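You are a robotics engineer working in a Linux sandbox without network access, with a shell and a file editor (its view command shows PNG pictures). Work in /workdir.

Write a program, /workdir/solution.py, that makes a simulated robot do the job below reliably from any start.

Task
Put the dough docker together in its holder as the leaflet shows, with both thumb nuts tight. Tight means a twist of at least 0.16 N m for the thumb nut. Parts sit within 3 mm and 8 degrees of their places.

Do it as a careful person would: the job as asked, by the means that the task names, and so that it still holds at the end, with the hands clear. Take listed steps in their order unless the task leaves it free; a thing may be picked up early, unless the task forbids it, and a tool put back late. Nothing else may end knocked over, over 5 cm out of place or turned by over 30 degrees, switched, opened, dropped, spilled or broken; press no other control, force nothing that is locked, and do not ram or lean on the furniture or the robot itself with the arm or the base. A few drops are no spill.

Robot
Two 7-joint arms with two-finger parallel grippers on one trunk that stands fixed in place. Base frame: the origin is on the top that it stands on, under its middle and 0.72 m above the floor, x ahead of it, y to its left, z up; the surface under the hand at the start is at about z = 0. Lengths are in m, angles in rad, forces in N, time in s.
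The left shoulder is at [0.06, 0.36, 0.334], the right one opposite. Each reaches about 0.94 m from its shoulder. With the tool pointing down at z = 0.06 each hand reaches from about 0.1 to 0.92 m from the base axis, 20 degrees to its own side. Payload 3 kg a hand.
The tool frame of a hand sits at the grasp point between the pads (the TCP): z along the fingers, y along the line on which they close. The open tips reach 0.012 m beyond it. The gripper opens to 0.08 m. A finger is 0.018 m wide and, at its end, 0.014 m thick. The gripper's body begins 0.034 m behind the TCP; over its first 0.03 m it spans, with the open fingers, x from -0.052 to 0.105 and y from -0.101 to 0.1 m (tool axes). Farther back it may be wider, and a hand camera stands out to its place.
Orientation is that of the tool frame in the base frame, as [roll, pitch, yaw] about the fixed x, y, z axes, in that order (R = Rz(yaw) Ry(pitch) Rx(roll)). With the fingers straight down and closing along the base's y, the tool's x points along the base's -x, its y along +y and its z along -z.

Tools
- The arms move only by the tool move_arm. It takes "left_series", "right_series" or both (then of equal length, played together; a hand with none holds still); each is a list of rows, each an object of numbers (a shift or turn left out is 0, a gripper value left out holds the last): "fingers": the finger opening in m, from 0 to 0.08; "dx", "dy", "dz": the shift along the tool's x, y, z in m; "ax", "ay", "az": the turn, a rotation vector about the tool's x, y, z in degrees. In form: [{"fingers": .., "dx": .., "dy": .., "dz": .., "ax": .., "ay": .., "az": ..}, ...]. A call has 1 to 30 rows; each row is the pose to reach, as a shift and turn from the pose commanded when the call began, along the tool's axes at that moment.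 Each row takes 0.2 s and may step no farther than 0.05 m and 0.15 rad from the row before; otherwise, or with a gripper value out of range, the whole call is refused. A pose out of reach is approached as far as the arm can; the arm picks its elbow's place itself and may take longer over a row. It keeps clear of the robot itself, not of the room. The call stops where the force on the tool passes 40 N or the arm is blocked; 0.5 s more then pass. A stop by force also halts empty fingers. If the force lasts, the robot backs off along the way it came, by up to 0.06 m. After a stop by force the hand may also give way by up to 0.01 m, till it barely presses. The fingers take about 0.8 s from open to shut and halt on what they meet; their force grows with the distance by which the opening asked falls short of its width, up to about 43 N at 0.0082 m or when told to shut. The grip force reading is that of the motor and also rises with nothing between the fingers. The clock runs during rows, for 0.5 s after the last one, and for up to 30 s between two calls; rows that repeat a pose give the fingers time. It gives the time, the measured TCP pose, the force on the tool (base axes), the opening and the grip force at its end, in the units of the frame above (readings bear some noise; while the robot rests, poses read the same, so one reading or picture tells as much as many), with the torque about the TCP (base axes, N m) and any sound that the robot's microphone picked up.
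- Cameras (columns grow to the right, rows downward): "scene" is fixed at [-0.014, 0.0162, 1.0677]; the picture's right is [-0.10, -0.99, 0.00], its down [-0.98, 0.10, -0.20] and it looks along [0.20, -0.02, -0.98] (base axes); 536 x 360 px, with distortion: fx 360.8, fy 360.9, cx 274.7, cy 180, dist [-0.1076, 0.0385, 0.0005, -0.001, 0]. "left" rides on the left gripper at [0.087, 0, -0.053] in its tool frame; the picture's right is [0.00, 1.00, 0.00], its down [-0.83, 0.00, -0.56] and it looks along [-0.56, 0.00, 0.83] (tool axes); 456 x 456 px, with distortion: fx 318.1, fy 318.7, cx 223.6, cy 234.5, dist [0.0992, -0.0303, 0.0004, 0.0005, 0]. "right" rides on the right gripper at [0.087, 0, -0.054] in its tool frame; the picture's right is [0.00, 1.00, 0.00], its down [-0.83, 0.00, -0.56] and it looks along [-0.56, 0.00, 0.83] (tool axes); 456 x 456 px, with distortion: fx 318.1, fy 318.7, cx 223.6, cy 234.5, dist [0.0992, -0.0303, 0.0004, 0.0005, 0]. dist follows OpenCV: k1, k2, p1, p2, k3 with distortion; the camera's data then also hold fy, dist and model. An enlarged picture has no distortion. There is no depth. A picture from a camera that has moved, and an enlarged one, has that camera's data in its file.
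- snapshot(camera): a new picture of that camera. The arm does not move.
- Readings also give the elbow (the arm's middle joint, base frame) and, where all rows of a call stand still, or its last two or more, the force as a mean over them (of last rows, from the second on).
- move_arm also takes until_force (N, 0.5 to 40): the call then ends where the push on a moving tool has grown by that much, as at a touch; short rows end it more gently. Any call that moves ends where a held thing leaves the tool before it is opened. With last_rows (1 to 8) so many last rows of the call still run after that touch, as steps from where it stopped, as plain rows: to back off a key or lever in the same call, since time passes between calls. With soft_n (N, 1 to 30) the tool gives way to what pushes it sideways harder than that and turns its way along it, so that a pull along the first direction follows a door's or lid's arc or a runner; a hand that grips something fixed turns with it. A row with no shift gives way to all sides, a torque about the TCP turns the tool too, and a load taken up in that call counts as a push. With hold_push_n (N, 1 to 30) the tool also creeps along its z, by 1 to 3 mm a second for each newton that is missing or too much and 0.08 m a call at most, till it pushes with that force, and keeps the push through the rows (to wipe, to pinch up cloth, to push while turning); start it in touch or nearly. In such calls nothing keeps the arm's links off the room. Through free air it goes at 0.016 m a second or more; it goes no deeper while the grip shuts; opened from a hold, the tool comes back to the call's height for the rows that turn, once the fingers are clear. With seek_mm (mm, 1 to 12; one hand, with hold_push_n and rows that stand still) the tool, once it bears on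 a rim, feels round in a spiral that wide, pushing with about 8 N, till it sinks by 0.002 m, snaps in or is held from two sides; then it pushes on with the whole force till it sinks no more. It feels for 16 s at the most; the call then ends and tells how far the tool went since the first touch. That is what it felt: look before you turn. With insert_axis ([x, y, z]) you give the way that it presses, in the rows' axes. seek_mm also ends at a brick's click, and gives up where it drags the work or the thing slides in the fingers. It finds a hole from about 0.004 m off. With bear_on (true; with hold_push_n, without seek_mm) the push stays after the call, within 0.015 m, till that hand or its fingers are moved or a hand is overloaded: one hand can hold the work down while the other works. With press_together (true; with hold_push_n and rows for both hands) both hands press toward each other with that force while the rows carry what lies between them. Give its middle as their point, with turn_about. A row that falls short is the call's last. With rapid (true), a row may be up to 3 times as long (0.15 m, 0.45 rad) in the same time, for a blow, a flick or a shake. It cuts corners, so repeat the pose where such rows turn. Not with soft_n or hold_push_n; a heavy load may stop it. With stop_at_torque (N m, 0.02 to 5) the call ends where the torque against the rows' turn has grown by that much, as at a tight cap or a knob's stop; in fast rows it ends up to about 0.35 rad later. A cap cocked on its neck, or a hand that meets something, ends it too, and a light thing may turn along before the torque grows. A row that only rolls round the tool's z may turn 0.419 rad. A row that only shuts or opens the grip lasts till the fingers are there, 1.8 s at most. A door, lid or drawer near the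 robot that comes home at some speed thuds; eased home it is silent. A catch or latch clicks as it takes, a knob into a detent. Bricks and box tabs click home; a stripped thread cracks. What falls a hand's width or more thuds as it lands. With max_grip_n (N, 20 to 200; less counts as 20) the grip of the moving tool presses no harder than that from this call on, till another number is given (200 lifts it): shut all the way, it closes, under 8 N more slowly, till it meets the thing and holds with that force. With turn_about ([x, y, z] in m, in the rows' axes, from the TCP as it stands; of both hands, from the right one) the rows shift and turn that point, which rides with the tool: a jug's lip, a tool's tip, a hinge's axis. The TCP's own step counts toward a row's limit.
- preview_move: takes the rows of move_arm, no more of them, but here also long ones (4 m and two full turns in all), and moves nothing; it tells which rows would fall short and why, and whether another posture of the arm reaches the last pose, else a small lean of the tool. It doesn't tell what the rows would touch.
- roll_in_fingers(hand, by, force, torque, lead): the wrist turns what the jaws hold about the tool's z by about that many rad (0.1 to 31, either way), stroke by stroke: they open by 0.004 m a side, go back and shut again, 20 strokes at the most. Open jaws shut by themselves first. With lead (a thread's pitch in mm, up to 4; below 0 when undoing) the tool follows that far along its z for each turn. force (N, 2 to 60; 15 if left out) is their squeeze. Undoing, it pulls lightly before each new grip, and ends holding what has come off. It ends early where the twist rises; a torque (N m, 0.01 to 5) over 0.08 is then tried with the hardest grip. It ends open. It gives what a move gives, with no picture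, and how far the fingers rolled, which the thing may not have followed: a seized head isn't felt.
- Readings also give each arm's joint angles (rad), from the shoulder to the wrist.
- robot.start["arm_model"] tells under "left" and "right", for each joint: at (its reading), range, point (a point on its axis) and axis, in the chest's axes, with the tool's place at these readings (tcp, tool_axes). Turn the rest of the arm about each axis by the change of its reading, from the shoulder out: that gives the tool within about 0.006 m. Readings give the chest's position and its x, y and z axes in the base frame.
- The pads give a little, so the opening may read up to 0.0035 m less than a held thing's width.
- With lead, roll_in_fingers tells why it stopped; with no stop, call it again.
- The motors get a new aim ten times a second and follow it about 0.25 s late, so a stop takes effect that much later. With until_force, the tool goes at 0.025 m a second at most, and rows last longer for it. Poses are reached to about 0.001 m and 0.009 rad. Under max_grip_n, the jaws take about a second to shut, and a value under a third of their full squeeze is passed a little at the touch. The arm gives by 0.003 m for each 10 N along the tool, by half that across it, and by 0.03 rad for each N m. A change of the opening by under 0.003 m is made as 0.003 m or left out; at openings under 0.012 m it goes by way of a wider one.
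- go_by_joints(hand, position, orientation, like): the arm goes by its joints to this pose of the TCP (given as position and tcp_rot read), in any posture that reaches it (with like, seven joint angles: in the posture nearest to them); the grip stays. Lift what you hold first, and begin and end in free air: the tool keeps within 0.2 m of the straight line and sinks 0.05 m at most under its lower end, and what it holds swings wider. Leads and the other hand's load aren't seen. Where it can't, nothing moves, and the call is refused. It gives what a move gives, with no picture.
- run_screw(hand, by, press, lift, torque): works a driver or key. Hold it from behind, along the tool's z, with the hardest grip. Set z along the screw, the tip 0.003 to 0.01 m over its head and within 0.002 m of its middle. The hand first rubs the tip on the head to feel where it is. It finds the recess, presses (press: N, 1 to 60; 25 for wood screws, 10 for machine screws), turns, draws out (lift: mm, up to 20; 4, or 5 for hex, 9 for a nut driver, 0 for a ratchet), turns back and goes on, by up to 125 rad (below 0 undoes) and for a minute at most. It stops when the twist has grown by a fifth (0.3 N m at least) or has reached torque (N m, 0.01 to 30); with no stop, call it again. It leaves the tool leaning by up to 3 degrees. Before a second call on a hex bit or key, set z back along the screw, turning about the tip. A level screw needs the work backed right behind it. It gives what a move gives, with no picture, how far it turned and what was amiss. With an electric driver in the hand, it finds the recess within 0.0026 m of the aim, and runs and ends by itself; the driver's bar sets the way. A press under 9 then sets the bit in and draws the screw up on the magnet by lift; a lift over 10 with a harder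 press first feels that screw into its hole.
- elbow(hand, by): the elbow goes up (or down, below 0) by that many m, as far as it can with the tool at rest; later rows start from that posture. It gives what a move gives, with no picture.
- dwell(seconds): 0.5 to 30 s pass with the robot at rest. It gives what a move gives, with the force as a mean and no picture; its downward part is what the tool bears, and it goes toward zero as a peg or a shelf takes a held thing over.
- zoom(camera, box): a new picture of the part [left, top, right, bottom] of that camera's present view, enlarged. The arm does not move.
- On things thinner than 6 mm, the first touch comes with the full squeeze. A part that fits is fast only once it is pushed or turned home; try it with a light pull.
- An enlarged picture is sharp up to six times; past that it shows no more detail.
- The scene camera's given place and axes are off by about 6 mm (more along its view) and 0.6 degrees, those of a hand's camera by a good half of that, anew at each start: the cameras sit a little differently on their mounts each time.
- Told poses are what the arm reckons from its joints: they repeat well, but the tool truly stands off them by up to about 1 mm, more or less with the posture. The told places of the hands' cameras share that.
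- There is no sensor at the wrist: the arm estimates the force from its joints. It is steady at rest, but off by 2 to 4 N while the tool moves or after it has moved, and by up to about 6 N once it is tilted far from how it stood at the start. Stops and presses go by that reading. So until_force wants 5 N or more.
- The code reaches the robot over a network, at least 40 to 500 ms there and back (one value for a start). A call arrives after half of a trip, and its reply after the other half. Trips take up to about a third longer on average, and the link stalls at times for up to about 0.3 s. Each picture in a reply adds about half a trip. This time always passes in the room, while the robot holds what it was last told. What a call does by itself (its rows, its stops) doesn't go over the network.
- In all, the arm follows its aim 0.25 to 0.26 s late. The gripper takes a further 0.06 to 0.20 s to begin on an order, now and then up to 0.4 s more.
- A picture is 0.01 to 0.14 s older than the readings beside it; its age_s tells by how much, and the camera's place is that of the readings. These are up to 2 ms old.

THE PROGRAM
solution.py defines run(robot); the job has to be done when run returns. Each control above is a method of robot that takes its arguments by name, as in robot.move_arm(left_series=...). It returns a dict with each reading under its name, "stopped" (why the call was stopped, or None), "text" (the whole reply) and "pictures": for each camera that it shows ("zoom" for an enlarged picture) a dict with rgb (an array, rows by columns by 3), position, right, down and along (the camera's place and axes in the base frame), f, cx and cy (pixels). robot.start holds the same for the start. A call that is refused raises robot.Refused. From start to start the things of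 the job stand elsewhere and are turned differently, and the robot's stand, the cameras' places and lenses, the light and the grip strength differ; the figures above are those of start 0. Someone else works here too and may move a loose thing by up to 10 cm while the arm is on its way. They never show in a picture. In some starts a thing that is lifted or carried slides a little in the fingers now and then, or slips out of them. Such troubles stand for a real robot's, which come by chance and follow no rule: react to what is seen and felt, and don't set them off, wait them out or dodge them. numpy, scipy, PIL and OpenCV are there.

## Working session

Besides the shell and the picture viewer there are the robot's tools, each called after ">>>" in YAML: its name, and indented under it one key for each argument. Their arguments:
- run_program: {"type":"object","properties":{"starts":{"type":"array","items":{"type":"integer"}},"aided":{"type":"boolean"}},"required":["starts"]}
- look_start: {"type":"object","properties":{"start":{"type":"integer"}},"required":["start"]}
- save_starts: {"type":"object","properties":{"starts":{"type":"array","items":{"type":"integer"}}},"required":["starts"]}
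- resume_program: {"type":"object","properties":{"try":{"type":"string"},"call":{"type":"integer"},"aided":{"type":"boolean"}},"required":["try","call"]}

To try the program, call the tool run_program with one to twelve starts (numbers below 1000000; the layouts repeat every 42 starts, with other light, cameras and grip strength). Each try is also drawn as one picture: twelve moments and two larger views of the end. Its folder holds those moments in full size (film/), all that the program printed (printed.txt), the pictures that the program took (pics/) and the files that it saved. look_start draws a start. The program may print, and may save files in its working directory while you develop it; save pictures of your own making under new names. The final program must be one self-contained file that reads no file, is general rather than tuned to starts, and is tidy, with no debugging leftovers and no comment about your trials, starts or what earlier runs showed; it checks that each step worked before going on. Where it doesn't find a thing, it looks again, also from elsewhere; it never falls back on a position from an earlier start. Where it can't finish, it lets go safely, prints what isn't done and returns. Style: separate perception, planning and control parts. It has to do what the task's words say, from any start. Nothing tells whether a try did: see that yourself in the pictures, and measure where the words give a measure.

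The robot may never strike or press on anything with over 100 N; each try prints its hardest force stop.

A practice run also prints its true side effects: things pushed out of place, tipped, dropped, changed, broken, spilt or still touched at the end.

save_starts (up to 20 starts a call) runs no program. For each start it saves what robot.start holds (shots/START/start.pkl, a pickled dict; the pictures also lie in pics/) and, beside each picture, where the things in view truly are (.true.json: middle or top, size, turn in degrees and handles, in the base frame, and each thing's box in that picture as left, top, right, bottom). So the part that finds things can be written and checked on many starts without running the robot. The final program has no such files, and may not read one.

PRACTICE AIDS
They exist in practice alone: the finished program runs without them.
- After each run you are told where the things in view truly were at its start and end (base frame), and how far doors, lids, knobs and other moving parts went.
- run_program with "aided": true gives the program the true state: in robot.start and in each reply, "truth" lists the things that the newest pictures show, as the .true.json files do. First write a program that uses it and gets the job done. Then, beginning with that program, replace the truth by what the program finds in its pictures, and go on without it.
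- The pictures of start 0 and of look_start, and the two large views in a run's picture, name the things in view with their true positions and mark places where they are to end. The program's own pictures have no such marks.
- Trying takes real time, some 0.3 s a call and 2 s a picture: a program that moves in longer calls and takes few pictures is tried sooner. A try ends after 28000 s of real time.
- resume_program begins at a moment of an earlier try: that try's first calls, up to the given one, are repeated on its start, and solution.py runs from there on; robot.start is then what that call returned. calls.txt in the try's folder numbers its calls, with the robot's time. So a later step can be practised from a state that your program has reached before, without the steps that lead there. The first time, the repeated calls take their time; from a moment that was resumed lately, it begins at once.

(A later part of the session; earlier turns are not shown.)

```bash
cd /workdir && cat src/e_plan.py
```

```text
# ======================================================================================
# Planning: the arms, the room they have, and the choice of a grasp
# ======================================================================================

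class ArmModel:
    """The kinematics of one arm, for many postures at once. The robot gives its own links a berth."""
    BERTH = 0.022
    EASY = np.array([0.0, 0.2, 0.0, 2.2, 0.0, 0.8, -0.6])
    ELBOW_SWING, ELBOW_RESERVE = 0.9, 0.07

    def __init__(self, start, side):
        model = start["arm_model"][side]
        chest = Pose(start["chest position"], np.transpose(start["chest axes"]))
        self.rest, self.limits = np.array(model["at"]), np.array(model["range"]).T
        self.limits[:, 2] = -self.ELBOW_SWING, self.ELBOW_SWING
        self.limits[1, 3] -= self.ELBOW_RESERVE
        self.points = chest @ model["point"]
        self.axes = np.array([axis / np.linalg.norm(axis) for axis in np.array(model["axis"]) @ chest.R.T])
        self.tool = chest @ Pose(model["tcp"], Rotation.from_matrix(np.transpose(model["tool_axes"])).as_matrix())

    def forward(self, angles):
        """The tool's positions and axes, and each joint's point and axis."""
        R, t = np.tile(np.eye(3), (len(angles), 1, 1)), np.zeros((len(angles), 3))
        points, axes = [], []
        for point, axis, change in zip(self.points, self.axes, (angles - self.rest).T):
            points.append(R @ point + t)
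            axes.append(R @ axis)
            R = R @ Rotation.from_rotvec(np.outer(change, axis)).as_matrix()
            t = points[-1] - R @ point
        return R @ self.tool.t + t, R @ self.tool.R, np.stack(points, 1), np.stack(axes, 1)

    def facing(self, poses):
        """Easy postures that face the poses and have the wrist rolled for them."""
        angles = np.tile(self.EASY, (len(poses), 1))
        ahead = np.array([pose.t for pose in poses]) - self.points[0]
        angles[:, 0] = np.arctan2(ahead[:, 1], ahead[:, 0]) * self.axes[0, 2]
        _, R, _, axes = self.forward(angles)
        roll = np.array([heading(pose) - heading(Pose(R=now)) for pose, now in zip(poses, R)]) * np.sign(axes[:, 6, 2])
        middle = self.limits[:, 6].mean()
        angles[:, 6] = np.clip(middle + wrap(angles[:, 6] + roll - middle), *self.limits[:, 6])
        return angles

    def solve(self, poses, seeds=None):
        """Joint angles for the poses, and how far they stay from their stops (below 0: out of reach)."""
        seeds = self.facing(poses) if seeds is None else np.broadcast_to(seeds, (len(poses), 7))
        goal_t, goal_R = np.array([pose.t for pose in poses]), np.array([pose.R for pose in poses])
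        angles = seeds.copy()
        for count in range(50):
            t, R, points, axes = self.forward(angles)
            error = np.c_[goal_t - t, 0.3 * turn_vector(goal_R @ R.transpose(0, 2, 1))]
            jacobian = np.concatenate([np.cross(axes, t[:, None] - points), 0.3 * axes], axis=2).transpose(0, 2, 1)
            inverse = np.linalg.solve(jacobian @ jacobian.transpose(0, 2, 1) + 1e-4 * np.eye(6), jacobian).transpose(0, 2, 1)
            wish = 0.5 * (np.clip(angles, self.limits[0] + 0.4, self.limits[1] - 0.4) - angles) + 0.04 * (seeds - angles)
            wish *= count < 42
            step = wish + np.einsum("nij,nj->ni", inverse, error - np.einsum("nij,nj->ni", jacobian, wish))
            angles = np.clip(angles + step / np.maximum(1, np.abs(step).max(axis=1, keepdims=True) / 0.3), *self.limits)
        margin = np.minimum(angles - self.limits[0], self.limits[1] - angles).min(axis=1)
        return angles, np.where(np.linalg.norm(error, axis=1) < MM, margin, -1.0)

    def forearm(self, angles):
        """Balls (centres, radii) that cover the arm from the elbow to the wrist."""
        _, R, points, axes = self.forward(angles)
        elbow, wrist, side = points[:, 3], points[:, 4], points[:, 4] - 0.075 * axes[:, 5]
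        knuckle = points[:, 6] - 0.107 * R[:, :, 2]
        centres = [elbow, 0.7 * elbow + 0.3 * wrist, 0.45 * elbow + 0.55 * wrist, 0.25 * elbow + 0.75 * side,
                   side, wrist, (wrist + knuckle) / 2, knuckle]
        return np.stack(centres, 1), np.array([0.11, 0.08, 0.07, 0.055, 0.056, 0.056, 0.056, 0.056])

    def whole(self, angles):
        """Balls that cover the arm in one posture from its shoulder to its hand."""
        t, _, points, axes = (found[0] for found in self.forward(angles[None]))
        centres, radii = self.forearm(angles[None])
        shoulder = [points[1] + s * out * axes[1] - drop * UP for s in (-1, 1) for out, drop in ((0.07, 0), (0.035, 0.08))]
        upper = [points[1] + share * (points[3] - points[1]) for share in (0.3, 0.6)]
        radii = np.r_[radii, [0.06] * 4, 0.08, 0.08, 0.12] + self.BERTH
        return np.vstack([centres[0], shoulder, upper, (t + points[6]) / 2]), radii


def lattice(xs, ys, zs, step=0.011):
    """Points on the level layers `zs` of a box."""
    spans = (np.linspace(low, high, int(np.ceil((high - low) / step)) + 1) for low, high in (xs, ys))
    return np.stack(np.meshgrid(*spans, zs), axis=-1).reshape(-1, 3)


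FINGER_TIP = 0.012
HAND_BODY = np.vstack([lattice((-0.022, 0.022), (-0.101, 0.101), (-0.034, -0.08)),
                       lattice((-0.03, 0.03), (-0.095, 0.095), (-0.115,), 0.02),
                       lattice((-0.052, -0.03), (-0.016, 0.016), (-0.042, -0.08)),
                       lattice((0.075, 0.098), (-0.013, 0.013), (-0.047,)),
                       lattice((0.03, 0.111), (-0.013, 0.013), (-0.067,), 0.014),
                       circle(45, -105)[0][::3] * MM, circle(45, -150)[0][::3] * MM])


def finger_points(opening, width):
    """Points on all that the fingers sweep as they close from this opening to this width."""
    one = np.vstack([lattice((-0.009, 0.009), (width / 2, opening / 2 + 0.014), (FINGER_TIP, 0.002), 0.007),
                     lattice((-0.011, 0.011), (width / 2, opening / 2 + 0.026), (-0.014,), 0.013)])
    return np.vstack([one, one * (1, -1, 1)])


@dataclass
class Block:
    """An upright box with rounded corners. `leeway` is how far the robot can steer its forearm round it by itself."""
    pose: Pose
    half: tuple
    radius: float
    top: float
    bottom: float = -1.0
    leeway: float = 0.0

    def distance(self, points):
        local = np.abs((points[..., :2] - self.pose.t[:2]) @ turn(self.pose.yaw * UP)[:2, :2])
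        beside = np.linalg.norm(np.maximum(local - self.half, 0), axis=-1) - self.radius
        above = np.maximum(points[..., 2] - self.top, self.bottom - points[..., 2])
        return np.hypot(np.maximum(beside, 0), np.maximum(above, 0)) + np.minimum(np.maximum(beside, above), 0)


def block_of(part):
    reach = (Wheel.REACH if part.kind == "wheel" else part.shape.radius) * MM
    return Block(part.pose, (Plate.half * MM * (part.kind == "plate"), 0.0), reach, part.pose.t[2])


def holder_blocks(frame, stack_top):
    """The holder with its rails and handle rest, and the frame with what is on its axle."""
    def block(back, front, half, radius, top):
        return Block(frame @ Pose([(back + front) / 2, 0, 0]), ((front - back) / 2, half), radius, top)

    tip, span = frame.t[2], STUD_SPAN * MM
    return [block(*HOLDER[0], HOLDER[1], 0, 0.011), block(HOLDER[0][0], 0.09, HOLDER[1], 0, 0.022),
            block(0.139, 0.164, 0.027, 0, 0.092), block(span, 0.19, 0, 0.016, 0.098),
            block(0, 0, 0, 0.005, tip), block(span, span, 0, 0.009, tip),
            block(0, 0, 0, Wheel.REACH * MM, min(stack_top, tip - 0.029)),
            block(0, span, 0, 0.014, stack_top * (stack_top > tip - 0.015))]


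WALL_AHEAD = 0.448


def wall_blocks(frame):
    """The wall behind the holder, and the window sill that juts out from it."""
    return [Block(frame @ Pose([WALL_AHEAD + 1, 0, 0]), (1, 2), 0, 2.0),
            Block(frame @ Pose([WALL_AHEAD, -0.5, 0]), (0.046, 0.636), 0, 0.194, 0.15)]


def robot_blocks(models):
    """The columns under the shoulders, as wide as the robot takes them, and the trunk's foot, neck, bracket and pole."""
    columns = [Block(Pose(model.points[0]), (0, 0), *size)
               for model in models for size in ((0.104, 0.15, 0.035), (0.082, 0.33))]
    trunk = [Block(Pose(), (0, 0), 0.051, 0.052), Block(Pose([-0.035, 0, 0]), (0.072, 0.03), 0, 0.09),
             Block(Pose(), (0.069, 0.022), 0.004, 0.11, 0.088), Block(Pose(), (0, 0), 0.034, 0.11),
             Block(Pose([-0.05, 0, 0]), (0.05, 0), 0.022, 1.0)]
    return columns + [replace(block, leeway=0.03) for block in trunk]


def columns_under(points, known, step=6 * MM):
    """Fills the space under raised points, leaving out specks and the blocks that are known anyway."""
    points = points[np.min([block.distance(points) for block in known], axis=0) > 0.02]
    cells, counts = np.unique(np.round(points / step), axis=0, return_counts=True)
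    tree = cKDTree(cells)
    cells = cells[np.array([counts[near].sum() for near in tree.query_ball_point(cells, 2.5)]) >= 45]
    filled = [cell - (0, 0, drop) for cell in cells for drop in range(int(cell[2]))]
    return np.unique(np.reshape(filled + [(0, 0, -1000)], (-1, 3)), axis=0) * step


class Room:
    """What the hands must keep clear of."""
    FAR = 0.06

    def __init__(self, blocks, columns, balls=((), ())):
        self.blocks, self.columns, self.balls = blocks, columns, balls

    def distance(self, points, lenient=False):
        flat = points.reshape(-1, 3)
        nearest = np.minimum(self.columns.query(flat, distance_upper_bound=2 * self.FAR)[0] - 3 * MM, 2 * self.FAR)
        middle = flat.mean(axis=0)
        reach = np.linalg.norm(flat - middle, axis=1).max() + 2 * self.FAR
        for block in self.blocks:
            if block.distance(middle) < reach:
                nearest = np.minimum(nearest, block.distance(flat) + lenient * block.leeway)
        for centre, radius in zip(*self.balls):
            if np.linalg.norm(centre - middle) - radius < reach:
                nearest = np.minimum(nearest, np.linalg.norm(flat - centre, axis=1) - radius)
        return nearest.reshape(points.shape[:-1])

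    def around(self, poses, points):
        """For each tool pose, the least room around points that ride with the tool."""
        return self.distance(np.array([pose @ points for pose in poses])).min(axis=1)

    def around_arm(self, model, angles, lenient=False):
        centres, radii = model.forearm(angles)
        return (self.distance(centres[:, 2:], lenient) - radii[2:]).min(axis=1)

    def around_swing(self, model, start, stop):
        """The least room around the forearm and the hand while the joints turn evenly between two postures."""
        postures = np.linspace(start, stop, 20)
        poses = [Pose(t, R) for t, R in zip(*model.forward(postures)[:2])]
        hand = np.vstack([HAND_BODY[::3], finger_points(WIDEST, 0.0)[::3]])
        return min(self.around_arm(model, postures).min(), self.around(poses, hand).min())


TRAVEL_HEIGHT, BEND_HEIGHT = 0.28, 0.07
WIDTHS = {"collar": 0.025, "spacer": 0.022, "wheel": 0.057, "plate": 0.028, "nut": 0.026}
WIDEST, SPARE_OPENING = 0.08, 0.012


@dataclass
class Reach:
    """A tool pose near the top, with the posture in which the arm comes to rest above it.

    The fingers come down with `opening` and close to `width` there.
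    """
    side: str
    pose: Pose
    opening: float
    width: float
    angles: np.ndarray
    cost: float

    @property
    def closes(self):
        return self.width < self.opening

    def is_like(self, other):
        return (self.side == other.side and np.linalg.norm(self.pose.t - other.pose.t) < 0.015
                and np.linalg.norm(turn_vector(self.pose.R @ other.pose.R.T)) < 17 * DEG)


def backed_off(pose, height):
    """The pose drawn back to this height: along the fingers while it is below the bend, then straight up."""
    along = min(height, max(BEND_HEIGHT, pose.t[2]))
    return pose.shifted(pose.R[:, 2] * (along - pose.t[2]) / pose.R[2, 2]).at_height(height)


def shortfall(have, want):
    return np.maximum(0, 1 - have / want) ** 2


def rate_reaches(side, model, room, poses, opening, width):
    """The poses that the arm can come down to, and close its fingers at, with room to spare."""
    if not poses:
        return []
    fingers = room.around(poses, finger_points(opening, width))
    body = np.full(len(poses), room.FAR)
    free = np.flatnonzero(fingers > 1 * MM)
    for rise in (0, 0.025, 0.06, 0.11, 0.18, 0.26):
        if len(free):
            raised = [backed_off(poses[i], poses[i].t[2] + rise) for i in free]
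            points = np.vstack([HAND_BODY, finger_points(opening, opening)]) if rise > 0.05 else HAND_BODY
            body[free] = np.minimum(body[free], room.around(raised, points))
            free = free[body[free] > 3 * MM]
    if not len(free):
        return []
    poses = [poses[i] for i in free]
    angles, (margin, arm, steered) = None, np.ones((3, len(poses)))
    for share in (0, 0.4, 1):
        angles, spare = model.solve([backed_off(pose, pose.t[2] + share * (TRAVEL_HEIGHT - pose.t[2])) for pose in poses], angles)
        margin, arm = np.minimum(margin, spare), np.minimum(arm, room.around_arm(model, angles))
        steered = np.minimum(steered, room.around_arm(model, angles, lenient=True))
    stretch = np.array([np.linalg.norm((pose.t - model.points[0])[:2]) for pose in poses])
    costs = (shortfall(fingers[free], 0.008) + 2 * shortfall(body[free], 0.025) + 2 * shortfall(arm, 0.03)
             + 1.5 * shortfall(margin, 0.35) + 2 * np.maximum(0, stretch - 0.55)
             + 0.06 * np.abs([heading(pose) for pose in poses]))
    return [Reach(side, pose, opening, width, posture, cost) for pose, posture, cost, ok
            in zip(poses, angles, costs, (margin > 0.04) & (steered > 0)) if ok]


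def tips_at(point, yaw, tilt, height, aside=0.0):
    """The tool pose whose fingertips have a point this far aside, and their lowest edge at this height."""
    R = pointing_down(yaw, tilt)
    on_pad = np.array([0.008 * min(0, np.sin(tilt)), aside, 0.008])
    return Pose(point - R @ on_pad, R).at_height(height + FINGER_TIP * np.cos(tilt) + 0.009 * abs(np.sin(tilt)))


def is_upright(tool):
    """Whether a hand leans little enough to lower a part over the studs."""
    return -5 * DEG < tilt_of(tool) < 20 * DEG and abs(tool.R[2, 1]) < 0.2


def follow(tool, part, before):
    """A tool pose that was planned for a part at the pose `before`, moved along with the part."""
    spin = wrap(part.pose.yaw - before.yaw, part.shape.period) if part.shape.period else 0.0
    return tool.turned(spin * UP, before.t).shifted((part.pose.t - before.t) * (1, 1, 0))


def grasp_yaws(part, count=24):
    """A wheel is taken by two pins on each side, and the plate across its width."""
    if part.kind == "wheel":
        return part.pose.yaw + (np.arange(12) + 0.5) * Wheel.PITCH
    if part.kind == "plate":
        return part.pose.yaw + np.arange(2) * np.pi
    return np.arange(count) * 2 * np.pi / count


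def plan_grasps(part, models, rooms, failed=()):
    """Ways to take a part, leaving out those like any that failed.

    Where an upright hand is cramped, it tilts, takes the plate near an end, or stands aside with
    its fingers wide open, so that they sweep the part to their middle as they close.
    """
    width, height = WIDTHS[part.kind], 0.005 if part.kind == "nut" else 0.0015
    sweep = (WIDEST - width - SPARE_OPENING) / 2
    ends = part.pose @ np.outer((-0.024, 0, 0.024) if part.kind == "plate" else (0,), (1, 0, 0))
    steep, middle = (0, -25, -18, -10, 30, 44), [part.pose.t]
    tiers = ((middle, (0,), 0, 24, 0.0), (middle, (14,), 0, 24, 0.35), (middle, (0, 14), sweep, 24, 0.6),
             (ends, steep, 0, 24, 0.9), (ends, steep, sweep, 24, 1.2), (ends, (-30, 48), sweep + 0.003, 72, 4.0))
    grasps = []
    for points, tilts, aside, count, extra in tiers:
        if not any(grasp.cost < extra for grasp in grasps):
            poses = [tips_at(point, yaw, tilt * DEG, height, offset) for point in points
                     for yaw in grasp_yaws(part, count) for tilt in tilts for offset in {-aside, aside}]
            opening = WIDEST if aside else width + SPARE_OPENING
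            for side in rooms:
                for grasp in rate_reaches(side, models[side], rooms[side], poses, opening, width):
                    grasp.cost += extra + 0.4 * abs(tilt_of(grasp.pose))
                    if not any(grasp.is_like(other) for other in failed):
                        grasps.append(grasp)
    return grasps


def openness(part, place, room, models):
    """How well a part could be taken at a place: the room of an upright hand, less for a place close to the robot."""
    shaft = np.vstack([HAND_BODY[::2] - (0, 0, rise) for rise in (0, 0.1, 0.2)])
    free = room.around([tips_at(place, yaw, 0.0, 0.002) for yaw in grasp_yaws(part)], shaft).max()
    shoulder = min(np.linalg.norm((place - model.points[0])[:2]) for model in models.values())
    return min(free, 0.03) - 0.5 * max(0.0, 0.16 - place[0]) - 0.5 * max(0.0, 0.2 - shoulder)


def free_shifts(part, room, ahead):
    """The shifts by which a part can slide this way."""
    block, found = block_of(part), []
    middles = part.pose @ np.outer(np.linspace(-1, 1, 5) * block.half[0], (1, 0, 0)) - 4 * MM * UP
    for shift in np.outer((0.02, 0.04, 0.06, 0.08), ahead):
        if room.distance(middles + shift).min() < block.radius + 0.004 or (part.pose.t + shift)[0] < min(part.pose.t[0], 0.08):
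            break
        found.append(shift)
    return found


def pushing_poses(part, yaw, opening):
    """Tool poses that stand behind a part with the closed fingertips, or with one of the open ones."""
    block, ahead = block_of(part), turn(yaw * UP)[:, 0]
    behind = block.radius + block.half[0] * abs(ahead @ part.pose.R[:, 0]) + 0.005
    aside, thick = (opening / 2 + 0.007, 0.007) if opening else (0.0, 0.014)
    poses = [tips_at(part.pose.t - (behind + half) * ahead, yaw + quarter * np.pi / 2, tilt * DEG, 0.002, offset)
             for quarter, half in enumerate((0.01, thick) * 2) for tilt in (0, -14, -25, 20, 40) for offset in {-aside, aside}]
    return [pose for pose in poses if block.distance(pose @ finger_points(opening, opening)).min() > 1 * MM]


def plan_slide(part, models, rooms, failed=()):
    """The best way to drag or push a part out into the open, as a reach and a shift, or None."""
    def best_two(reaches):
        return sorted((reach for reach in reaches if not any(map(reach.is_like, failed))), key=lambda reach: reach.cost)[:2]

    def gain(shift):
        return np.diff([openness(part, part.pose.t + share * shift, rooms[SIDES[0]], models) for share in (0, 1)])[0]

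    grasps, slides = plan_grasps(part, models, rooms, failed), []
    for yaw in part.pose.yaw + np.arange(12) * np.pi / 6:
        shifts = free_shifts(part, rooms[SIDES[0]], turn(yaw * UP)[:, 0])
        gains = [gain(shift) for shift in shifts]
        for side, room in rooms.items() if max(gains, default=-1) > -MM else ():
            pushes = [push for opening in (0.0, WIDEST)
                      for push in rate_reaches(side, models[side], room, pushing_poses(part, yaw, opening), opening, opening)]
            for reach in best_two(grasp for grasp in grasps if grasp.side == side) + best_two(pushes):
                stops = [reach.pose.shifted(1.08 * shift) for shift in shifts]
                way, cost = rate_reaches(side, models[side], room, stops, reach.opening, reach.width), reach.cost
                for stop, wanted, shift, gained in zip(way, stops, shifts, gains):
                    if stop.pose is not wanted:
                        break
                    cost = max(cost, stop.cost)
                    if gained > -MM:
                        slides.append((cost + (not reach.closes) - 150 * gained, reach, shift))
    return min(slides, key=lambda slide: slide[0])[1:] if slides else None


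def plan_swing(model, room, here, angles, there, like):
    """The ends of a swing and the posture at its far end; ends near the wall are drawn back until there is room."""
    swings = []
    for back in (0.0, 0.04, 0.08, 0.12, 0.17):
        start, stop = (pose.shifted(np.clip(pose.t[0] - 0.38, 0, back) * np.array([-1, 0, 0.25])) for pose in (here, there))
        postures = model.solve([start, stop], np.array([angles, like]))[0] if back else (angles, like)
        swings.append((room.around_swing(model, *postures), start, stop, postures[1]))
        if swings[-1][0] > 0.025:
            break
    return max(swings, key=lambda swing: swing[0])[1:]


def plan_rests(kind, side, model, room, tilt):
    """Open places on the top where a hand with this tilt can put down what it holds, the best first."""
    spots = lattice((0.15, 0.47), (-0.36, 0.36), (0.005,), 0.02)
    reach = {"wheel": 0.029, "plate": 0.05}.get(kind, 0.013)
    costs = (2 * shortfall(room.distance(spots) - reach, 0.04) + 3 * shortfall(room.distance(spots + 0.05 * UP), 0.12)
             + 0.3 * np.abs(spots[:, 1]))
    rests = []
    for i in [i for i in np.argsort(costs) if room.distance(spots[i]) > reach + 0.008][:60:2]:
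        poses = [tips_at(spots[i], yaw, tilt, 0.003) for yaw in np.arange(6) * np.pi / 3]
        for rest in rate_reaches(side, model, room, poses, WIDTHS[kind] + SPARE_OPENING, 0.0):
            rest.cost += costs[i]
            rests.append(rest)
    return sorted(rests, key=lambda rest: rest.cost)


def plan_nudge(wheel, seat, side, model, room):
    """Tool poses that bring a corner of the closed fingertips between two pins and turn the wheel to its seat."""
    error = wrap(wheel.yaw - seat.yaw, Wheel.PITCH)

    def wedge(gap, corner, radius, off):
        R = pointing_down(gap + np.pi - corner * np.pi / 4, -12 * DEG)
        point = wheel.at_height(seat.t[2] - 4 * MM).t + radius * np.array([np.cos(gap + off), np.sin(gap + off), 0])
        return Pose(point - R @ (-0.009, corner * 0.014, FINGER_TIP - 2.5 * MM), R)

    ways = []
    for gap in seat.yaw + (np.arange(12) + 0.5) * Wheel.PITCH:
        for corner in (-1, 1):
            way = [wedge(gap, corner, *stop) for stop in ((0.037, error), (0.026, error), (0.0235, -0.15 * error), (0.037, 0))]
            reaches = rate_reaches(side, model, room, way[:3], 0.0, 0.0)
            if len(reaches) == 3:
                ways.append((max(reach.cost for reach in reaches), reaches[0], way))
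    return min(ways, key=lambda way: way[0])[1:] if ways else None


def deepest_over_studs(tool, frame):
    """The lowest height of the tool at which the hand's body still clears the tips of both studs."""
    body = tool @ HAND_BODY
    tips = frame @ np.array([[0, 0, 0], [STUD_SPAN * MM, 0, 0]])
    over = np.linalg.norm(body[:, None, :2] - tips[:, :2], axis=2).min(axis=1) < 0.014
    return frame.t[2] + 0.006 - np.min(body[over, 2] - tool.t[2], initial=0.034)
```

```bash
cd /workdir && cat src/a_common.py src/f_control.py
```

```text
"""Puts the dough docker together in its holder and tightens its two thumb nuts.

The file has four parts: perception (what the hand cameras show), planning (which hand goes
where, clear of what), control (the calls to the robot) and the job itself.
Lengths are in metres and angles in radians unless a name or a comment says otherwise.
"""
from copy import copy
from dataclasses import dataclass, replace
from functools import cached_property

import cv2
import numpy as np
from scipy.optimize import least_squares
from scipy.spatial import cKDTree
from scipy.spatial.transform import Rotation

MM = 1e-3
DEG = np.pi / 180
UP = np.array([0.0, 0.0, 1.0])
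SIDES = ("left", "right")


def turn(vector):
    """The rotation matrix of a rotation vector."""
    return cv2.Rodrigues(np.asarray(vector, float))[0]


def turn_vector(matrix):
    return Rotation.from_matrix(matrix).as_rotvec()


def wrap(angle, period=2 * np.pi):
    return (angle + period / 2) % period - period / 2


class Pose:
    """A rigid placement: `pose @ pose` chains two, `pose @ points` places points."""

    def __init__(self, t=(0.0, 0.0, 0.0), R=None):
        self.t = np.array(t, float)
        self.R = np.eye(3) if R is None else np.array(R, float)

    def __matmul__(self, other):
        if isinstance(other, Pose):
            return Pose(self @ other.t, self.R @ other.R)
        return np.asarray(other, float) @ self.R.T + self.t

    def inverse(self):
        return Pose(-self.R.T @ self.t, self.R.T)

    def shifted(self, shift):
        return Pose(self.t + shift, self.R)

    def at_height(self, z):
        return Pose([self.t[0], self.t[1], z], self.R)

    def turned(self, vector, about=None):
        """Turned by a rotation vector of the outer frame, about a point (or its own origin)."""
        about = self.t if about is None else about
        rotation = turn(vector)
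        return Pose(about + rotation @ (self.t - about), rotation @ self.R)

    @property
    def yaw(self):
        return float(np.arctan2(self.R[1, 0], self.R[0, 0]))

    @property
    def lean(self):
        """The angle between its z axis and the vertical."""
        return float(np.arccos(np.clip(self.R[2, 2], -1, 1)))


def upright(position, yaw=0.0):
    return Pose(position, turn(yaw * UP))


def pointing_down(yaw, tilt=0.0):
    """Tool axes with the camera behind the fingers as seen along `yaw`; `tilt` raises the camera."""
    return turn(yaw * UP) @ np.diag([-1.0, 1.0, -1.0]) @ turn([0.0, tilt, 0.0])


def heading(tool):
    """The yaw of a tool pose, as `pointing_down` counts it."""
    return float(np.arctan2(-tool.R[0, 1], tool.R[1, 1]))


def tilt_of(tool):
    """The tilt of a tool pose, as `pointing_down` counts it."""
    return float(np.arctan2(tool.R[2, 0], -tool.R[2, 2]))


# ======================================================================================
# Control: one arm with its gripper and camera
# ======================================================================================

class GaveUp(Exception):
    """A step could not be done; the text says what is the matter."""


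class Slipped(Exception):
    """What a hand carried is no longer between its fingers."""


class Hand:
    SOFT_GRIP, NUT_GRIP = 20, 34
    GENTLE_STEP = 0.012
    PARKING_YAW = 120 * DEG

    def __init__(self, robot, side, room):
        self.robot, self.side, self.room = robot, side, room
        self.model = ArmModel(robot.start, side)
        self.lens = robot.start["pictures"][side]
        self.mount, self.tip_height = Pose(), TIP_HEIGHT
        self.load = None
        self.read(robot.start)
        self.camera = self.pose.inverse() @ View(self.lens, Pose()).told
        aside = upright(self.model.points[0] * (1, 1, 0), self.PARKING_YAW * (1 if side == "left" else -1))
        self.parking = aside @ Pose((0.48, 0, 0.48), pointing_down(0))
        self.parked_balls = self.model.whole(self.model.solve([self.parking])[0][0])

    def read(self, reply):
        def reading(name):
            return np.array(reply[f"{self.side}_{name}"], float)

        self.pose = Pose(reading("position"), Rotation.from_euler("xyz", reading("tcp_rot")).as_matrix())
        self.angles, self.width = reading("joint angles"), float(reading("grip_width"))
        self.moment = float(reading("moment")[2])
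        self.stopped = reply.get("stopped")
        if self.load and not self.holds(self.load):
            kind, self.load = self.load, None
            raise Slipped(f"the {kind} slipped out of the {self.side} hand")

    def is_at(self, pose, near=3 * MM, aligned=2 * DEG):
        return (np.linalg.norm(pose.t - self.pose.t) < near
                and np.linalg.norm(turn_vector(pose.R @ self.pose.R.T)) < aligned)

    def play(self, rows, **options):
        rows = [{key: float(value) for key, value in row.items()} for row in rows]
        self.read(self.robot.move_arm(**{f"{self.side}_series": rows}, **options))

    def move(self, *poses, opening=None, step=0.045, **options):
        """Goes through the poses along straight lines. Returns whether it came to the last."""
        way = []
        for here, there in zip((self.pose, *poses), poses):
            swing = turn_vector(there.R @ here.R.T)
            count = int(max(np.linalg.norm(there.t - here.t) / step, np.linalg.norm(swing) / 0.14)) + 1
            way += [here.turned(share * swing).shifted(share * (there.t - here.t)) for share in np.arange(1, count + 1) / count]
        fingers = {} if opening is None else {"fingers": opening}
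        for first in range(0, len(way), 30):
            rows = [self.pose.inverse() @ pose for pose in way[first:first + 30]]
            self.play([dict(zip(("dx", "dy", "dz", "ax", "ay", "az"), np.r_[row.t, turn_vector(row.R) / DEG]), **fingers)
                       for row in rows], **options)
            if self.stopped or not self.is_at(way[first:first + 30][-1], 4 * MM):
                return False
        return True

    def feel(self, *poses, force=8):
        """Like `move`, but slowly, and ends at a touch."""
        return self.move(*poses, step=0.005, until_force=force)

    def home_in(self, pose):
        """Takes up what the arm's friction leaves of a move."""
        for _ in range(3):
            if np.linalg.norm((pose.t - self.pose.t)[:2]) > 0.4 * MM:
                self.move(pose)

    def rise(self, height, opening=None):
        """Draws back to at least this height."""
        if self.pose.t[2] < height - 5 * MM:
            bend = np.clip(BEND_HEIGHT, self.pose.t[2], height)
            self.move(backed_off(self.pose, bend), backed_off(self.pose, height), opening=opening)

    def sink(self, pose, opening=None):
        """Comes down to a pose from above it, gently. Returns whether it is there."""
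        heights = (self.pose.t[2] - 0.02, max(BEND_HEIGHT, pose.t[2]))
        return self.move(*(backed_off(pose, height) for height in heights), pose, opening=opening, step=self.GENTLE_STEP)

    def swing(self, pose, like, halvings=2):
        """Goes to a pose by the joints, in stages if the robot will not do it in one. Returns whether nothing stopped it."""
        try:
            self.read(self.robot.go_by_joints(hand=self.side, position=pose.t.tolist(), like=like.tolist(),
                                              orientation=Rotation.from_matrix(pose.R).as_euler("xyz").tolist()))
            return not self.stopped
        except self.robot.Refused:
            if not halvings:
                return self.move(pose)
        posture = (self.angles + like) / 2
        t, R = (found[0] for found in self.model.forward(posture[None])[:2])
        midway = Pose(t, R).at_height(max(t[2], TRAVEL_HEIGHT))
        return self.swing(midway, posture, halvings - 1) and self.swing(pose, like, halvings - 1)

    def travel(self, pose, like=None):
        """Goes high over the top to a pose. Returns whether it is there."""
        self.rise(TRAVEL_HEIGHT)
        if self.pose.t[2] < TRAVEL_HEIGHT - 0.04:
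            away = (self.pose.t - self.model.points[0]) * (1, 1, 0)
            if not self.move(self.pose.shifted(0.04 * away / np.linalg.norm(away)).at_height(TRAVEL_HEIGHT), step=self.GENTLE_STEP):
                return False
        like = self.model.solve([pose])[0][0] if like is None else like
        start, stop, like = plan_swing(self.model, self.room, self.pose, self.angles, pose, like)
        if not self.is_at(start):
            self.move(start, step=0.03)
        if self.swing(stop, like) and not self.is_at(pose, 0.01):
            self.move(pose, step=0.02)
        return self.is_at(pose, 0.01, 5 * DEG)

    def park(self):
        if not (self.is_at(self.parking, 0.03, 10 * DEG) or any(self.travel(self.parking) for _ in range(3))):
            raise GaveUp(f"the {self.side} arm cannot get out of the way")

    def grip(self, force=SOFT_GRIP):
        self.play([{"fingers": 0.0}], max_grip_n=force)

    def open(self, opening=WIDEST):
        self.load = None
        self.play([{"fingers": opening}])

    def holds(self, kind):
        return -6 * MM < self.width - WIDTHS[kind] < 3 * MM

    def room_to_roll(self):
        """How far the wrist can roll back and forth, forth being clockwise as seen from above."""
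        _, R, _, axes = self.model.forward(self.angles[None])
        return np.sort((self.model.limits[:, 6] + (0.35, -0.35) - self.angles[6]) * np.sign(axes[0, 6] @ R[0, :, 2]))

    def roll(self, angle, step=0.4, lead=0.0, press=0.0):
        """Rolls about the fingers' axis and follows a thread of this lead."""
        count = int(abs(angle) / step) + 1
        self.play([{"az": share / DEG, "dz": press + lead * share / (2 * np.pi)}
                   for share in angle * np.arange(1, count + 1) / count])

    def roll_until_twist(self, rise, step=0.33):
        """Rolls on in short steps until the twist has risen by this much, or the wrist has no more room.

        Returns the angle that it rolled.
        """
        moments = [self.moment]
        while self.room_to_roll()[1] > step and moments[-1] < min(moments[-4:]) + rise:
            self.roll(step, step=0.17, lead=THREAD_LEAD)
            moments.append(self.moment)
        return step * (len(moments) - 1)

    def let_go_twist(self, opening):
        """Opens, and tells the twist that the fingers bore: the arm's bias cancels in the difference."""
        held = self.moment
        self.open(opening)
        return held - self.moment

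    def zoom(self, box):
        reply = self.robot.zoom(camera=self.side, box=[int(edge) for edge in box])
        return View(reply["pictures"]["zoom"], self.mount)

    def look_wide(self):
        return self.zoom((0, 0, *self.lens["rgb"].shape[1::-1]))

    def look_at(self, point, radius):
        """An enlarged picture of the ball of this radius round a point."""
        size = self.lens["rgb"].shape[0]
        local = (self.pose @ self.camera @ self.mount).inverse() @ point
        flat = local[:2] / local[2]
        pixel = (self.lens["cx"], self.lens["cy"]) + self.lens["f"] * flat * (1 + self.lens["dist"][0] * flat @ flat)
        half = int(np.clip(self.lens["f"] * radius / local[2] * np.sqrt(1 + flat @ flat), size / 12, size / 2))
        middle = np.clip(np.round(pixel), half, size - half)
        return self.zoom((*(middle - half), *(middle + half)))

    def aimed_at(self, point, distance, yaw, tilt):
        """The tool pose that has a point in the middle of the picture, at this distance."""
        R = pointing_down(yaw, tilt)
        return Pose(point - R @ (self.camera @ (distance * UP)), R)
```

```bash
cd /workdir && cat src/b_models.py; cat hook_m.py; cat devtail.py; cat build.py
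```

```text
# ======================================================================================
# Perception: the shapes of the things
# ======================================================================================

def circle(radius, z, x=0.0, start=0.0, stop=2 * np.pi):
    """Points and tangents along a level circle or arc (mm)."""
    count = int((32 if radius < 4.2 else 48 if radius < 7.5 else 80) * (stop - start) / (2 * np.pi) + 0.5)
    a = start + (np.arange(count) + 0.5) * (stop - start) / count
    points = np.c_[x + radius * np.cos(a), radius * np.sin(a), np.full(count, z)]
    return points, np.c_[-np.sin(a), np.cos(a), np.zeros(count)]


def segment(start, stop, step=0.8):
    """Points and tangents along a straight edge (mm)."""
    start, stop = np.array(start, float), np.array(stop, float)
    length = np.linalg.norm(stop - start)
    count = max(2, int(length / step))
    points = start + np.outer((np.arange(count) + 0.5) / count, stop - start)
    return points, np.tile((stop - start) / length, (count, 1))


def flanks(start, stop, radii, eye, step=0.8):
    """The two outline edges of a cylinder or slim cone as seen from `eye` (mm)."""
    start, stop = np.array(start, float), np.array(stop, float)
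    side = np.cross(stop - start, eye - start)
    side /= np.linalg.norm(side) + 1e-9
    return [segment(start + s * radii[0] * side, stop + s * radii[1] * side, step) for s in (-1, 1)]


class Shape:
    """A solid that tells which of its edges an eye sees. Its own figures are in mm.

    It looks the same after a turn by `period` about its z axis, or after any turn if that is 0,
    and upside down too if it is `reversible`.
    """
    yaws, period, reversible = (0.0,), 0.0, False
    usual_score = 0.9

    def curves(self, eye):
        raise NotImplementedError

    def contains(self, points):
        raise NotImplementedError

    def edges(self, eye):
        """Points (m) and tangents of the edges in sight of `eye` (m), in the shape's frame."""
        eye = np.asarray(eye) / MM
        points, tangents = (np.vstack(part) for part in zip(*self.curves(eye)))
        towards = eye - points
        towards /= np.linalg.norm(towards, axis=1, keepdims=True)
        probes = points[:, None] + np.geomspace(0.6, 50, 22)[:, None] * towards[:, None]
        seen = ~self.contains(probes).any(axis=1)
        return points[seen] * MM, tangents[seen]


def in_tube(points, inner, outer, low, high, x=0.0, slack=0.15):
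    radius, z = np.hypot(points[..., 0] - x, points[..., 1]), points[..., 2]
    return (radius > inner + slack) & (radius < outer - slack) & (z > low + slack) & (z < high - slack)


class Ring(Shape):
    """A chamfered ring. As with every part, the origin is the middle of its upper face."""
    reversible = True

    def __init__(self, radius, height, bore=5.5, mouth=1.0, bevel=0.5):
        self.radius, self.height, self.bore, self.mouth, self.bevel = radius, height, bore, mouth, bevel

    def curves(self, eye):
        r, h, b = self.radius, self.height, self.bevel
        return [circle(self.bore + self.mouth, 0), circle(self.bore, -self.mouth),
                circle(self.bore, self.mouth - h), circle(r - b, 0), circle(r, -b), circle(r, b - h),
                *flanks((0, 0, -b), (0, 0, b - h), (r, r), eye)]

    def contains(self, points):
        depth = -points[..., 2]
        inner = self.bore + np.maximum(0, self.mouth - depth)
        outer = self.radius - np.maximum(0, self.bevel - depth)
        return in_tube(points, inner, outer, -self.height, 0)


class Wheel(Ring):
    """A hub with twelve pins, the first along x."""
    PITCH = np.pi / 6
    REACH = 29.0
    PIN_RADII = (3.5, 1.7)
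    yaws, period = np.arange(0, 30, 6) * DEG, PITCH
    usual_score = 0.76

    def curves(self, eye):
        r = self.radius
        found = [circle(self.bore, -self.mouth), circle(self.bore, -self.mouth),
                 circle(self.bore, self.mouth - self.height), circle(r - self.bevel, 0), circle(r, -self.bevel)]
        middle = np.array([0, 0, -self.height / 2])
        for a in np.arange(12) * self.PITCH:
            out = np.array([np.cos(a), np.sin(a), 0])
            found += flanks(middle + (r + 1) * out, middle + (self.REACH - 1) * out, self.PIN_RADII, eye, 1.3)
        return found

    def contains(self, points):
        radius = np.hypot(points[..., 0], points[..., 1])
        off = wrap(np.arctan2(points[..., 1], points[..., 0]), self.PITCH)
        along = radius * np.cos(off)
        beside = np.hypot(radius * np.sin(off), points[..., 2] + self.height / 2)
        girth = np.interp(along, (self.radius + 1, self.REACH - 1), self.PIN_RADII) - 0.5
        return super().contains(points) | ((along > self.radius) & (along < self.REACH) & (beside < girth))


class Nut(Shape):
    """A knurled head on a short neck."""
    radius, height, bore, face, head, neck = 12.9, 16.0, 3.3, 12.0, 12.0, 7.7

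    def curves(self, eye):
        found = [circle(self.bore, 0), circle(self.bore, 0), circle(self.face, 0), circle(self.face, -self.head),
                 *flanks((0, 0, -1), (0, 0, 1 - self.head), (self.radius, self.radius), eye)]
        if eye[2] < 0:
            found += [circle(self.bore, -self.height), circle(self.neck, -self.height), circle(self.neck, -self.head - 0.3),
                      *flanks((0, 0, -self.head), (0, 0, -self.height), (self.neck, self.neck), eye)]
        return found

    def contains(self, points):
        return in_tube(points, self.bore, np.where(points[..., 2] > -self.head, self.face, self.neck), -self.height, 0)


STUD_SPAN = 52.0
THREAD_LEAD = 1 * MM


class Plate(Shape):
    """The side plate, its two holes along x."""
    radius, height, bore, half = 14.0, 9.0, 3.55, STUD_SPAN / 2
    yaws, period, reversible = np.arange(0, 180, 7.5) * DEG, np.pi, True

    def curves(self, eye):
        r, found = self.radius, []
        for s in (-1, 1):
            found += [circle(self.bore, 0, s * self.half)] * 2
            for z in (0, -self.height):
                found += [circle(r, z, s * self.half, -s * np.pi / 2, -s * np.pi / 2 + np.pi),
                          segment((-self.half, s * r, z), (self.half, s * r, z), 1.5)]
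        return found

    def contains(self, points):
        x, y, z = np.abs(points[..., 0]), points[..., 1], points[..., 2]
        body = np.hypot(np.maximum(0, x - self.half), y) < self.radius - 0.15
        return body & (np.hypot(x - self.half, y) > self.bore + 0.15) & (z < -0.15) & (z > 0.15 - self.height)


class Stud(Shape):
    """The upper end of the axle or of the bridge post; the origin is the tip of its thread."""
    LENGTH = 19.0

    def __init__(self, radius, bevel, bare):
        self.radius, self.bevel, self.bare = radius, bevel, bare

    def curves(self, eye):
        r, top, b = self.radius, -self.LENGTH, self.bevel
        found = [circle(2, 0), circle(2, 0), *flanks((0, 0, 0), (0, 0, -2), (2, 3), eye, 0.5),
                 *flanks((0, 0, -2), (0, 0, max(top, -self.bare)), (3, 3), eye, 0.6)]
        if self.bare > self.LENGTH:
            found += [circle(3, top + 0.3), circle(r - b, top), circle(r, top - b)]
        if self.bare > self.LENGTH + 3:
            found += flanks((0, 0, top - b), (0, 0, -self.bare), (r, r), eye)
        return found

    def contains(self, points):
        z = points[..., 2]
        shaft = self.radius - np.maximum(0, z + self.LENGTH + self.bevel)
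        outer = np.where(z > -self.LENGTH, np.minimum(2.9, 2 - z / 2), shaft)
        return in_tube(points, -1, outer, -150, 0)


class Frame(Shape):
    """The tops of the axle and the bridge post; the origin is the axle's tip, x points to the handle.

    `bare` tells how far below their tips the two stand free.
    """

    def __init__(self, bare=(45.0, 40.0)):
        both = ((Stud(5.0, 0.6, bare[0]), np.zeros(3)), (Stud(9.0, 0.0, bare[1]), np.array([STUD_SPAN, 0, 0])))
        self.studs = [(stud, at) for stud, at in both if stud.bare > 0]

    def curves(self, eye):
        return [(points + at, tangents) for stud, at in self.studs for points, tangents in stud.curves(eye - at)]

    def contains(self, points):
        return np.any([stud.contains(points - at) for stud, at in self.studs], axis=0)


SHAPES = {"collar": Ring(12.5, 9.0), "spacer": Ring(11.0, 10.0), "wheel": Wheel(19.0, 9.0),
          "plate": Plate(), "nut": Nut()}


def middle_of(shape, pose):
    return pose @ (-shape.height / 2 * MM * UP)


def placed(shape, middle, R):
    """The pose of a part that has its middle at this point."""
    return Pose(middle + R[:, 2] * shape.height / 2 * MM, R)


def turned_over(shape, pose):
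    return placed(shape, middle_of(shape, pose), pose.R * (1, -1, -1))

_run1 = run
def _truth(robot):
    r = robot.snapshot(camera="scene"); return [t for t in r["truth"] if "centre" in t]
def _mess(b, F, robot, plan):
    for kind, how in plan:
        F.searched = set(SHAPES)
        keep = [p for p in b.parts]
        if how[0] in ("edge", "over"):
            def best_way(part, F=F):
                rooms = b.rooms(part); G = []
                for side in SIDES:
                    G += rate_reaches(side, b.models[side], rooms[side], [tips_at(part.pose.t, y, -27 * DEG, 0.005 if kind == "nut" else 0.0015) for y in grasp_yaws(part)], WIDTHS[kind] + 0.012, WIDTHS[kind])
                return min(G, key=lambda g: g.cost, default=None), None
            F.best_way = best_way
        try:
            hand, held = F.fetch(kind)
            if "best_way" in F.__dict__: del F.best_way
            if how[0] in ("edge", "over"):
                rest = plan_rests("wheel", hand.side, hand.model, b.rooms()[hand.side], 48 * DEG)[0]
                hand.travel(backed_off(rest.pose, TRAVEL_HEIGHT), rest.angles)
                if how[0] == "edge": hand.sink(backed_off(rest.pose, 0.04)); hand.feel(rest.pose, force=6)
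                else: hand.move(rest.pose.at_height(0.15), Pose(rest.pose.t, pointing_down(heading(rest.pose), 75 * DEG)).at_height(0.09), Pose(rest.pose.t, pointing_down(heading(rest.pose), 100 * DEG)).at_height(0.09), step=0.02)
                hand.open(rest.opening)
                if how[0] == "over": hand.move(rest.pose.at_height(0.2))
            else:
                to = b.frame @ np.array([how[1], how[2], 0])
                pose = Pose(to, pointing_down(how[4] * DEG))
                hand.travel(pose.at_height(TRAVEL_HEIGHT)); hand.sink(pose.at_height(how[3])); hand.open()
            at = hand.pose.t.copy()
            hand.rise(TRAVEL_HEIGHT); hand.open()
            b.blocks_extra.append(Part("wheel", upright([*at[:2], 0.03]), 0.0)); b.parts.append(b.blocks_extra[-1]); b.parts[-1].kind = "plate" if kind == "nut" else "nut"; b.parts[-1].snags = 3
        except Slipped as e: dlog("REAL", e); b.hands[b.active].open(); b.hands[b.active].rise(TRAVEL_HEIGHT)
    b.parts = [p for p in b.parts if p not in b.blocks_extra]
def _tour(b, robot):
    for station in STATIONS:
        views = b.station_views(*station, count=1); hand = b.hands[station[0]]
        for t in _TRUTH[0]:
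            if "centre" in t and t["name"].split()[-1] in SHAPES and (4 < t.get("tilt", 0) < 176 or t["centre"][2] > 0.009 or (t["name"].endswith("nut") and t["tilt"] > 90)):
                k = t["name"].split()[-1]
                if past_fingers(views[0])[tuple(np.clip(views[0].project(np.array(t["centre"])).astype(int)[::-1], 0, 455))] and views[0].inside(views[0].project(np.array(t["centre"])), 8):
                    v = hand.look_at(np.array(t["centre"]) + np.random.uniform(-0.01, 0.01, 3), SPANS[k] + 0.035)
                    dlog("STRAY", views[0].n, v.n, k, t["centre"], t["tilt"], t["yaw"])
def _messy(robot):
    b = Bench(robot); b.survey(); F = Fetcher(b); b.blocks_extra = []
    rng = np.random.default_rng(int(robot.start["left_position"][0] * 1e4))
    s = rng.choice([-1, 1])
    _mess(b, F, robot, [("spacer", ("edge",)), ("nut", ("edge",)), ("nut", ("over",)), ("collar", ("at", rng.uniform(0.03, 0.08), -s * 0.029, 0.15, 0)),
                        ("wheel", ("at", rng.uniform(0.0, 0.12), s * 0.05, 0.16, 0)), ("plate", ("at", rng.uniform(0.11, 0.13), -s * 0.052, 0.16, 0)),
                        ("spacer", ("at", 0.052 + rng.uniform(-0.008, 0.008), rng.uniform(-0.012, 0.012), 0.26, 0))])
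    _tour(b, robot)
def run(robot):
    try: _messy(_Spy(robot))
    except Exception: dlog(_tb.format_exc()); print(_tb.format_exc()[-900:])


# ---------------- development logging (not part of the final program) ----------------
import pickle as _pk, time as _tm, os as _os, traceback as _tb
_LOG = open("dev.log", "w"); _N = [0]; _T = [0.0]; _TRUTH = [None]
def dlog(*a):
    _LOG.write("%6.1f " % _T[0] + " ".join(str(x) for x in a) + "\n"); _LOG.flush()
def _p(pose): return "%s y%.1f l%.1f" % (np.round(pose.t * 1e3, 1).tolist(), pose.yaw / DEG, pose.lean / DEG)
def _tp(pose): return "%s h%.1f t%.1f" % (np.round(pose.t * 1e3, 1).tolist(), heading(pose) / DEG, tilt_of(pose) / DEG)
class _Spy:
    def __init__(s, robot): s._r = robot; s.start = robot.start; s.Refused = robot.Refused; s.calls = 0
    def __getattr__(s, name):
        f = getattr(s._r, name)
        def call(**kw):
            s.calls += 1
            try: r = f(**kw)
            except s.Refused as e:
                dlog("#%d" % s.calls, name, "REFUSED", str(e)[:200]); raise
            _T[0] = r.get("time_s", _T[0]); _TRUTH[0] = r.get("truth", _TRUTH[0])
            if name not in ("zoom", "snapshot"):
                h = kw.get("hand") or ("left" if "left_series" in kw else "right")
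                P = Pose(r[h + "_position"], Rotation.from_euler("xyz", r[h + "_tcp_rot"]).as_matrix())
                extra = [l for l in r["text"].split("\n") if l and not l.startswith(("left", "right", "chest", "time"))]
                dlog("#%d" % s.calls, name[:4], h[0], _tp(P), "w%.1f" % (1e3 * r[h + "_grip_width"]), "F", r[h + "_wrist_force"], "Mz", r[h + "_moment"][2],
                     "q", np.round(r[h + "_joint angles"], 2).tolist(), {k: v for k, v in kw.items() if k in ("until_force", "stop_at_torque")} or "", r.get("stopped") or "", " ".join(extra)[:160])
            return r
        return call
_zoom0 = Hand.zoom
def _zoom(self, box):
    reply = self.robot.zoom(camera=self.side, box=[int(e) for e in box]); pic = reply["pictures"]["zoom"]
    v = View(pic, self.mount); v.n = self.robot.calls
    _os.makedirs("v", exist_ok=True)
    _pk.dump(dict(pic=dict(pic), mount=(self.mount.t, self.mount.R), tool=(self.pose.t, self.pose.R), truth=reply.get("truth")), open("v/%04d.pkl" % v.n, "wb"))
    return v
Hand.zoom = _zoom
_locate0 = locate
def locate(view, shape, guesses, radius, spread, tries=3):
    fit = _locate0(view, shape, guesses, radius, spread, tries)
    name = [k for k, v in SHAPES.items() if v is shape] or [type(shape).__name__]
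    g = guesses[len(guesses) // 2]
    if view.size[0] < 200: return fit
    dlog("#%d" % view.n, "fit", name[0], "%.2f" % fit.score, _p(fit.pose), "d", np.round((fit.pose.t - g.t) * 1e3, 1).tolist())
    if fit.score > getattr(view, "best", -2):
        view.best = fit.score
        im = np.ascontiguousarray((np.clip(view.image ** 2 - 0.01, 0, 1) * 255).astype(np.uint8)[:, :, ::-1])
        for p in outline(view, shape, fit.pose)[1]:
            cv2.circle(im, tuple(np.round(np.clip(p, -999, 999) * 16).astype(int).tolist()), 12, (0, 255, 0), -1, cv2.LINE_AA, 4)
        cv2.imwrite("v/%04d.jpg" % view.n, im)
    return fit
def _trace(cls, name, show=lambda *a: ""):
    f = getattr(cls, name)
    def g(self, *a, **k):
        dlog(">>", name, [x for x in a if isinstance(x, (str, int, float))])
        r = f(self, *a, **k)
        dlog("<<", name, show(self, r, *a))
        return r
    setattr(cls, name, g)
def _dump(s):
    _pk.dump(dict(frame=(s.frame.t, s.frame.R), columns=s.columns.data, parts=[(p.kind, p.pose.t, p.pose.R, p.score) for p in s.parts]), open("bench.pkl", "wb")); return ""
_trace(Bench, "survey", lambda s, r: _dump(s) + "\n" + "\n".join("   %s %.2f %s" % (p.kind, p.score, _p(p.pose)) for p in s.parts))
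_trace(Bench, "calibrate_camera", lambda s, r, h: "" if r is None else "%s %s %s frame %s" % (h.side, np.round(h.mount.t * 1e3, 2), np.round(turn_vector(h.mount.R) / DEG, 2), _p(s.frame)))
_trace(Bench, "search")
_trace(Fetcher, "best_way", lambda s, r, p: "%s %s -> %s %s" % (p.kind, _p(p.pose), r[0] and "%s %s o%.0f w%.0f cost %.2f" % (r[0].side, _tp(r[0].pose), r[0].opening * 1e3, r[0].width * 1e3, r[0].cost), r[1]))
_trace(Fetcher, "slide"); _trace(Fetcher, "put_down"); _trace(Bench, "recover_frame")
_trace(Assembler, "lower", lambda s, r, h, *a: "%s trim %s" % (r, np.round(s.trim[h.side] * 1e3, 1))); _trace(Assembler, "stagger"); _trace(Assembler, "put_on"); _trace(Assembler, "tighten", lambda s, r, h, n, seat: "%.2f seat %.1f" % (r, seat.t[2] * 1e3))
_trace(Assembler, "measure_held", lambda s, r, *a: "%s %s" % (np.round(s.held.t * 1e3, 1), np.round(s.held.R[:, 2], 3)))
_twist0 = Hand.let_go_twist
def _twist(self, o):
    t = _twist0(self, o); dlog("twist %.2f" % t); return t
Hand.let_go_twist = _twist
_note0 = Bench.note
def _note(self, seen):
    old = list(self.parts); r = _note0(self, seen)
    if r and old: dlog("news", [(p.kind, round(p.score, 2), _p(p.pose)) for p in self.parts if p not in old], "gone", [(p.kind, _p(p.pose)) for p in old if p not in self.parts])
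    return r
Bench.note = _note
_run0 = run
def run(robot):
    try: _run0(_Spy(robot))
    except Exception:
        dlog(_tb.format_exc()); print(_tb.format_exc()[-900:])
import glob,sys
s=''.join(open(f).read() for f in sorted(glob.glob('/workdir/src/*.py')))
if 'final' not in sys.argv:
    s+=open('/workdir/devtail.py').read()
    for a in sys.argv[1:]: s+=open(a).read()
open('/workdir/solution.py','w').write(s); compile(s,'solution.py','exec'); print(len(s.split('\n')),'lines')
```

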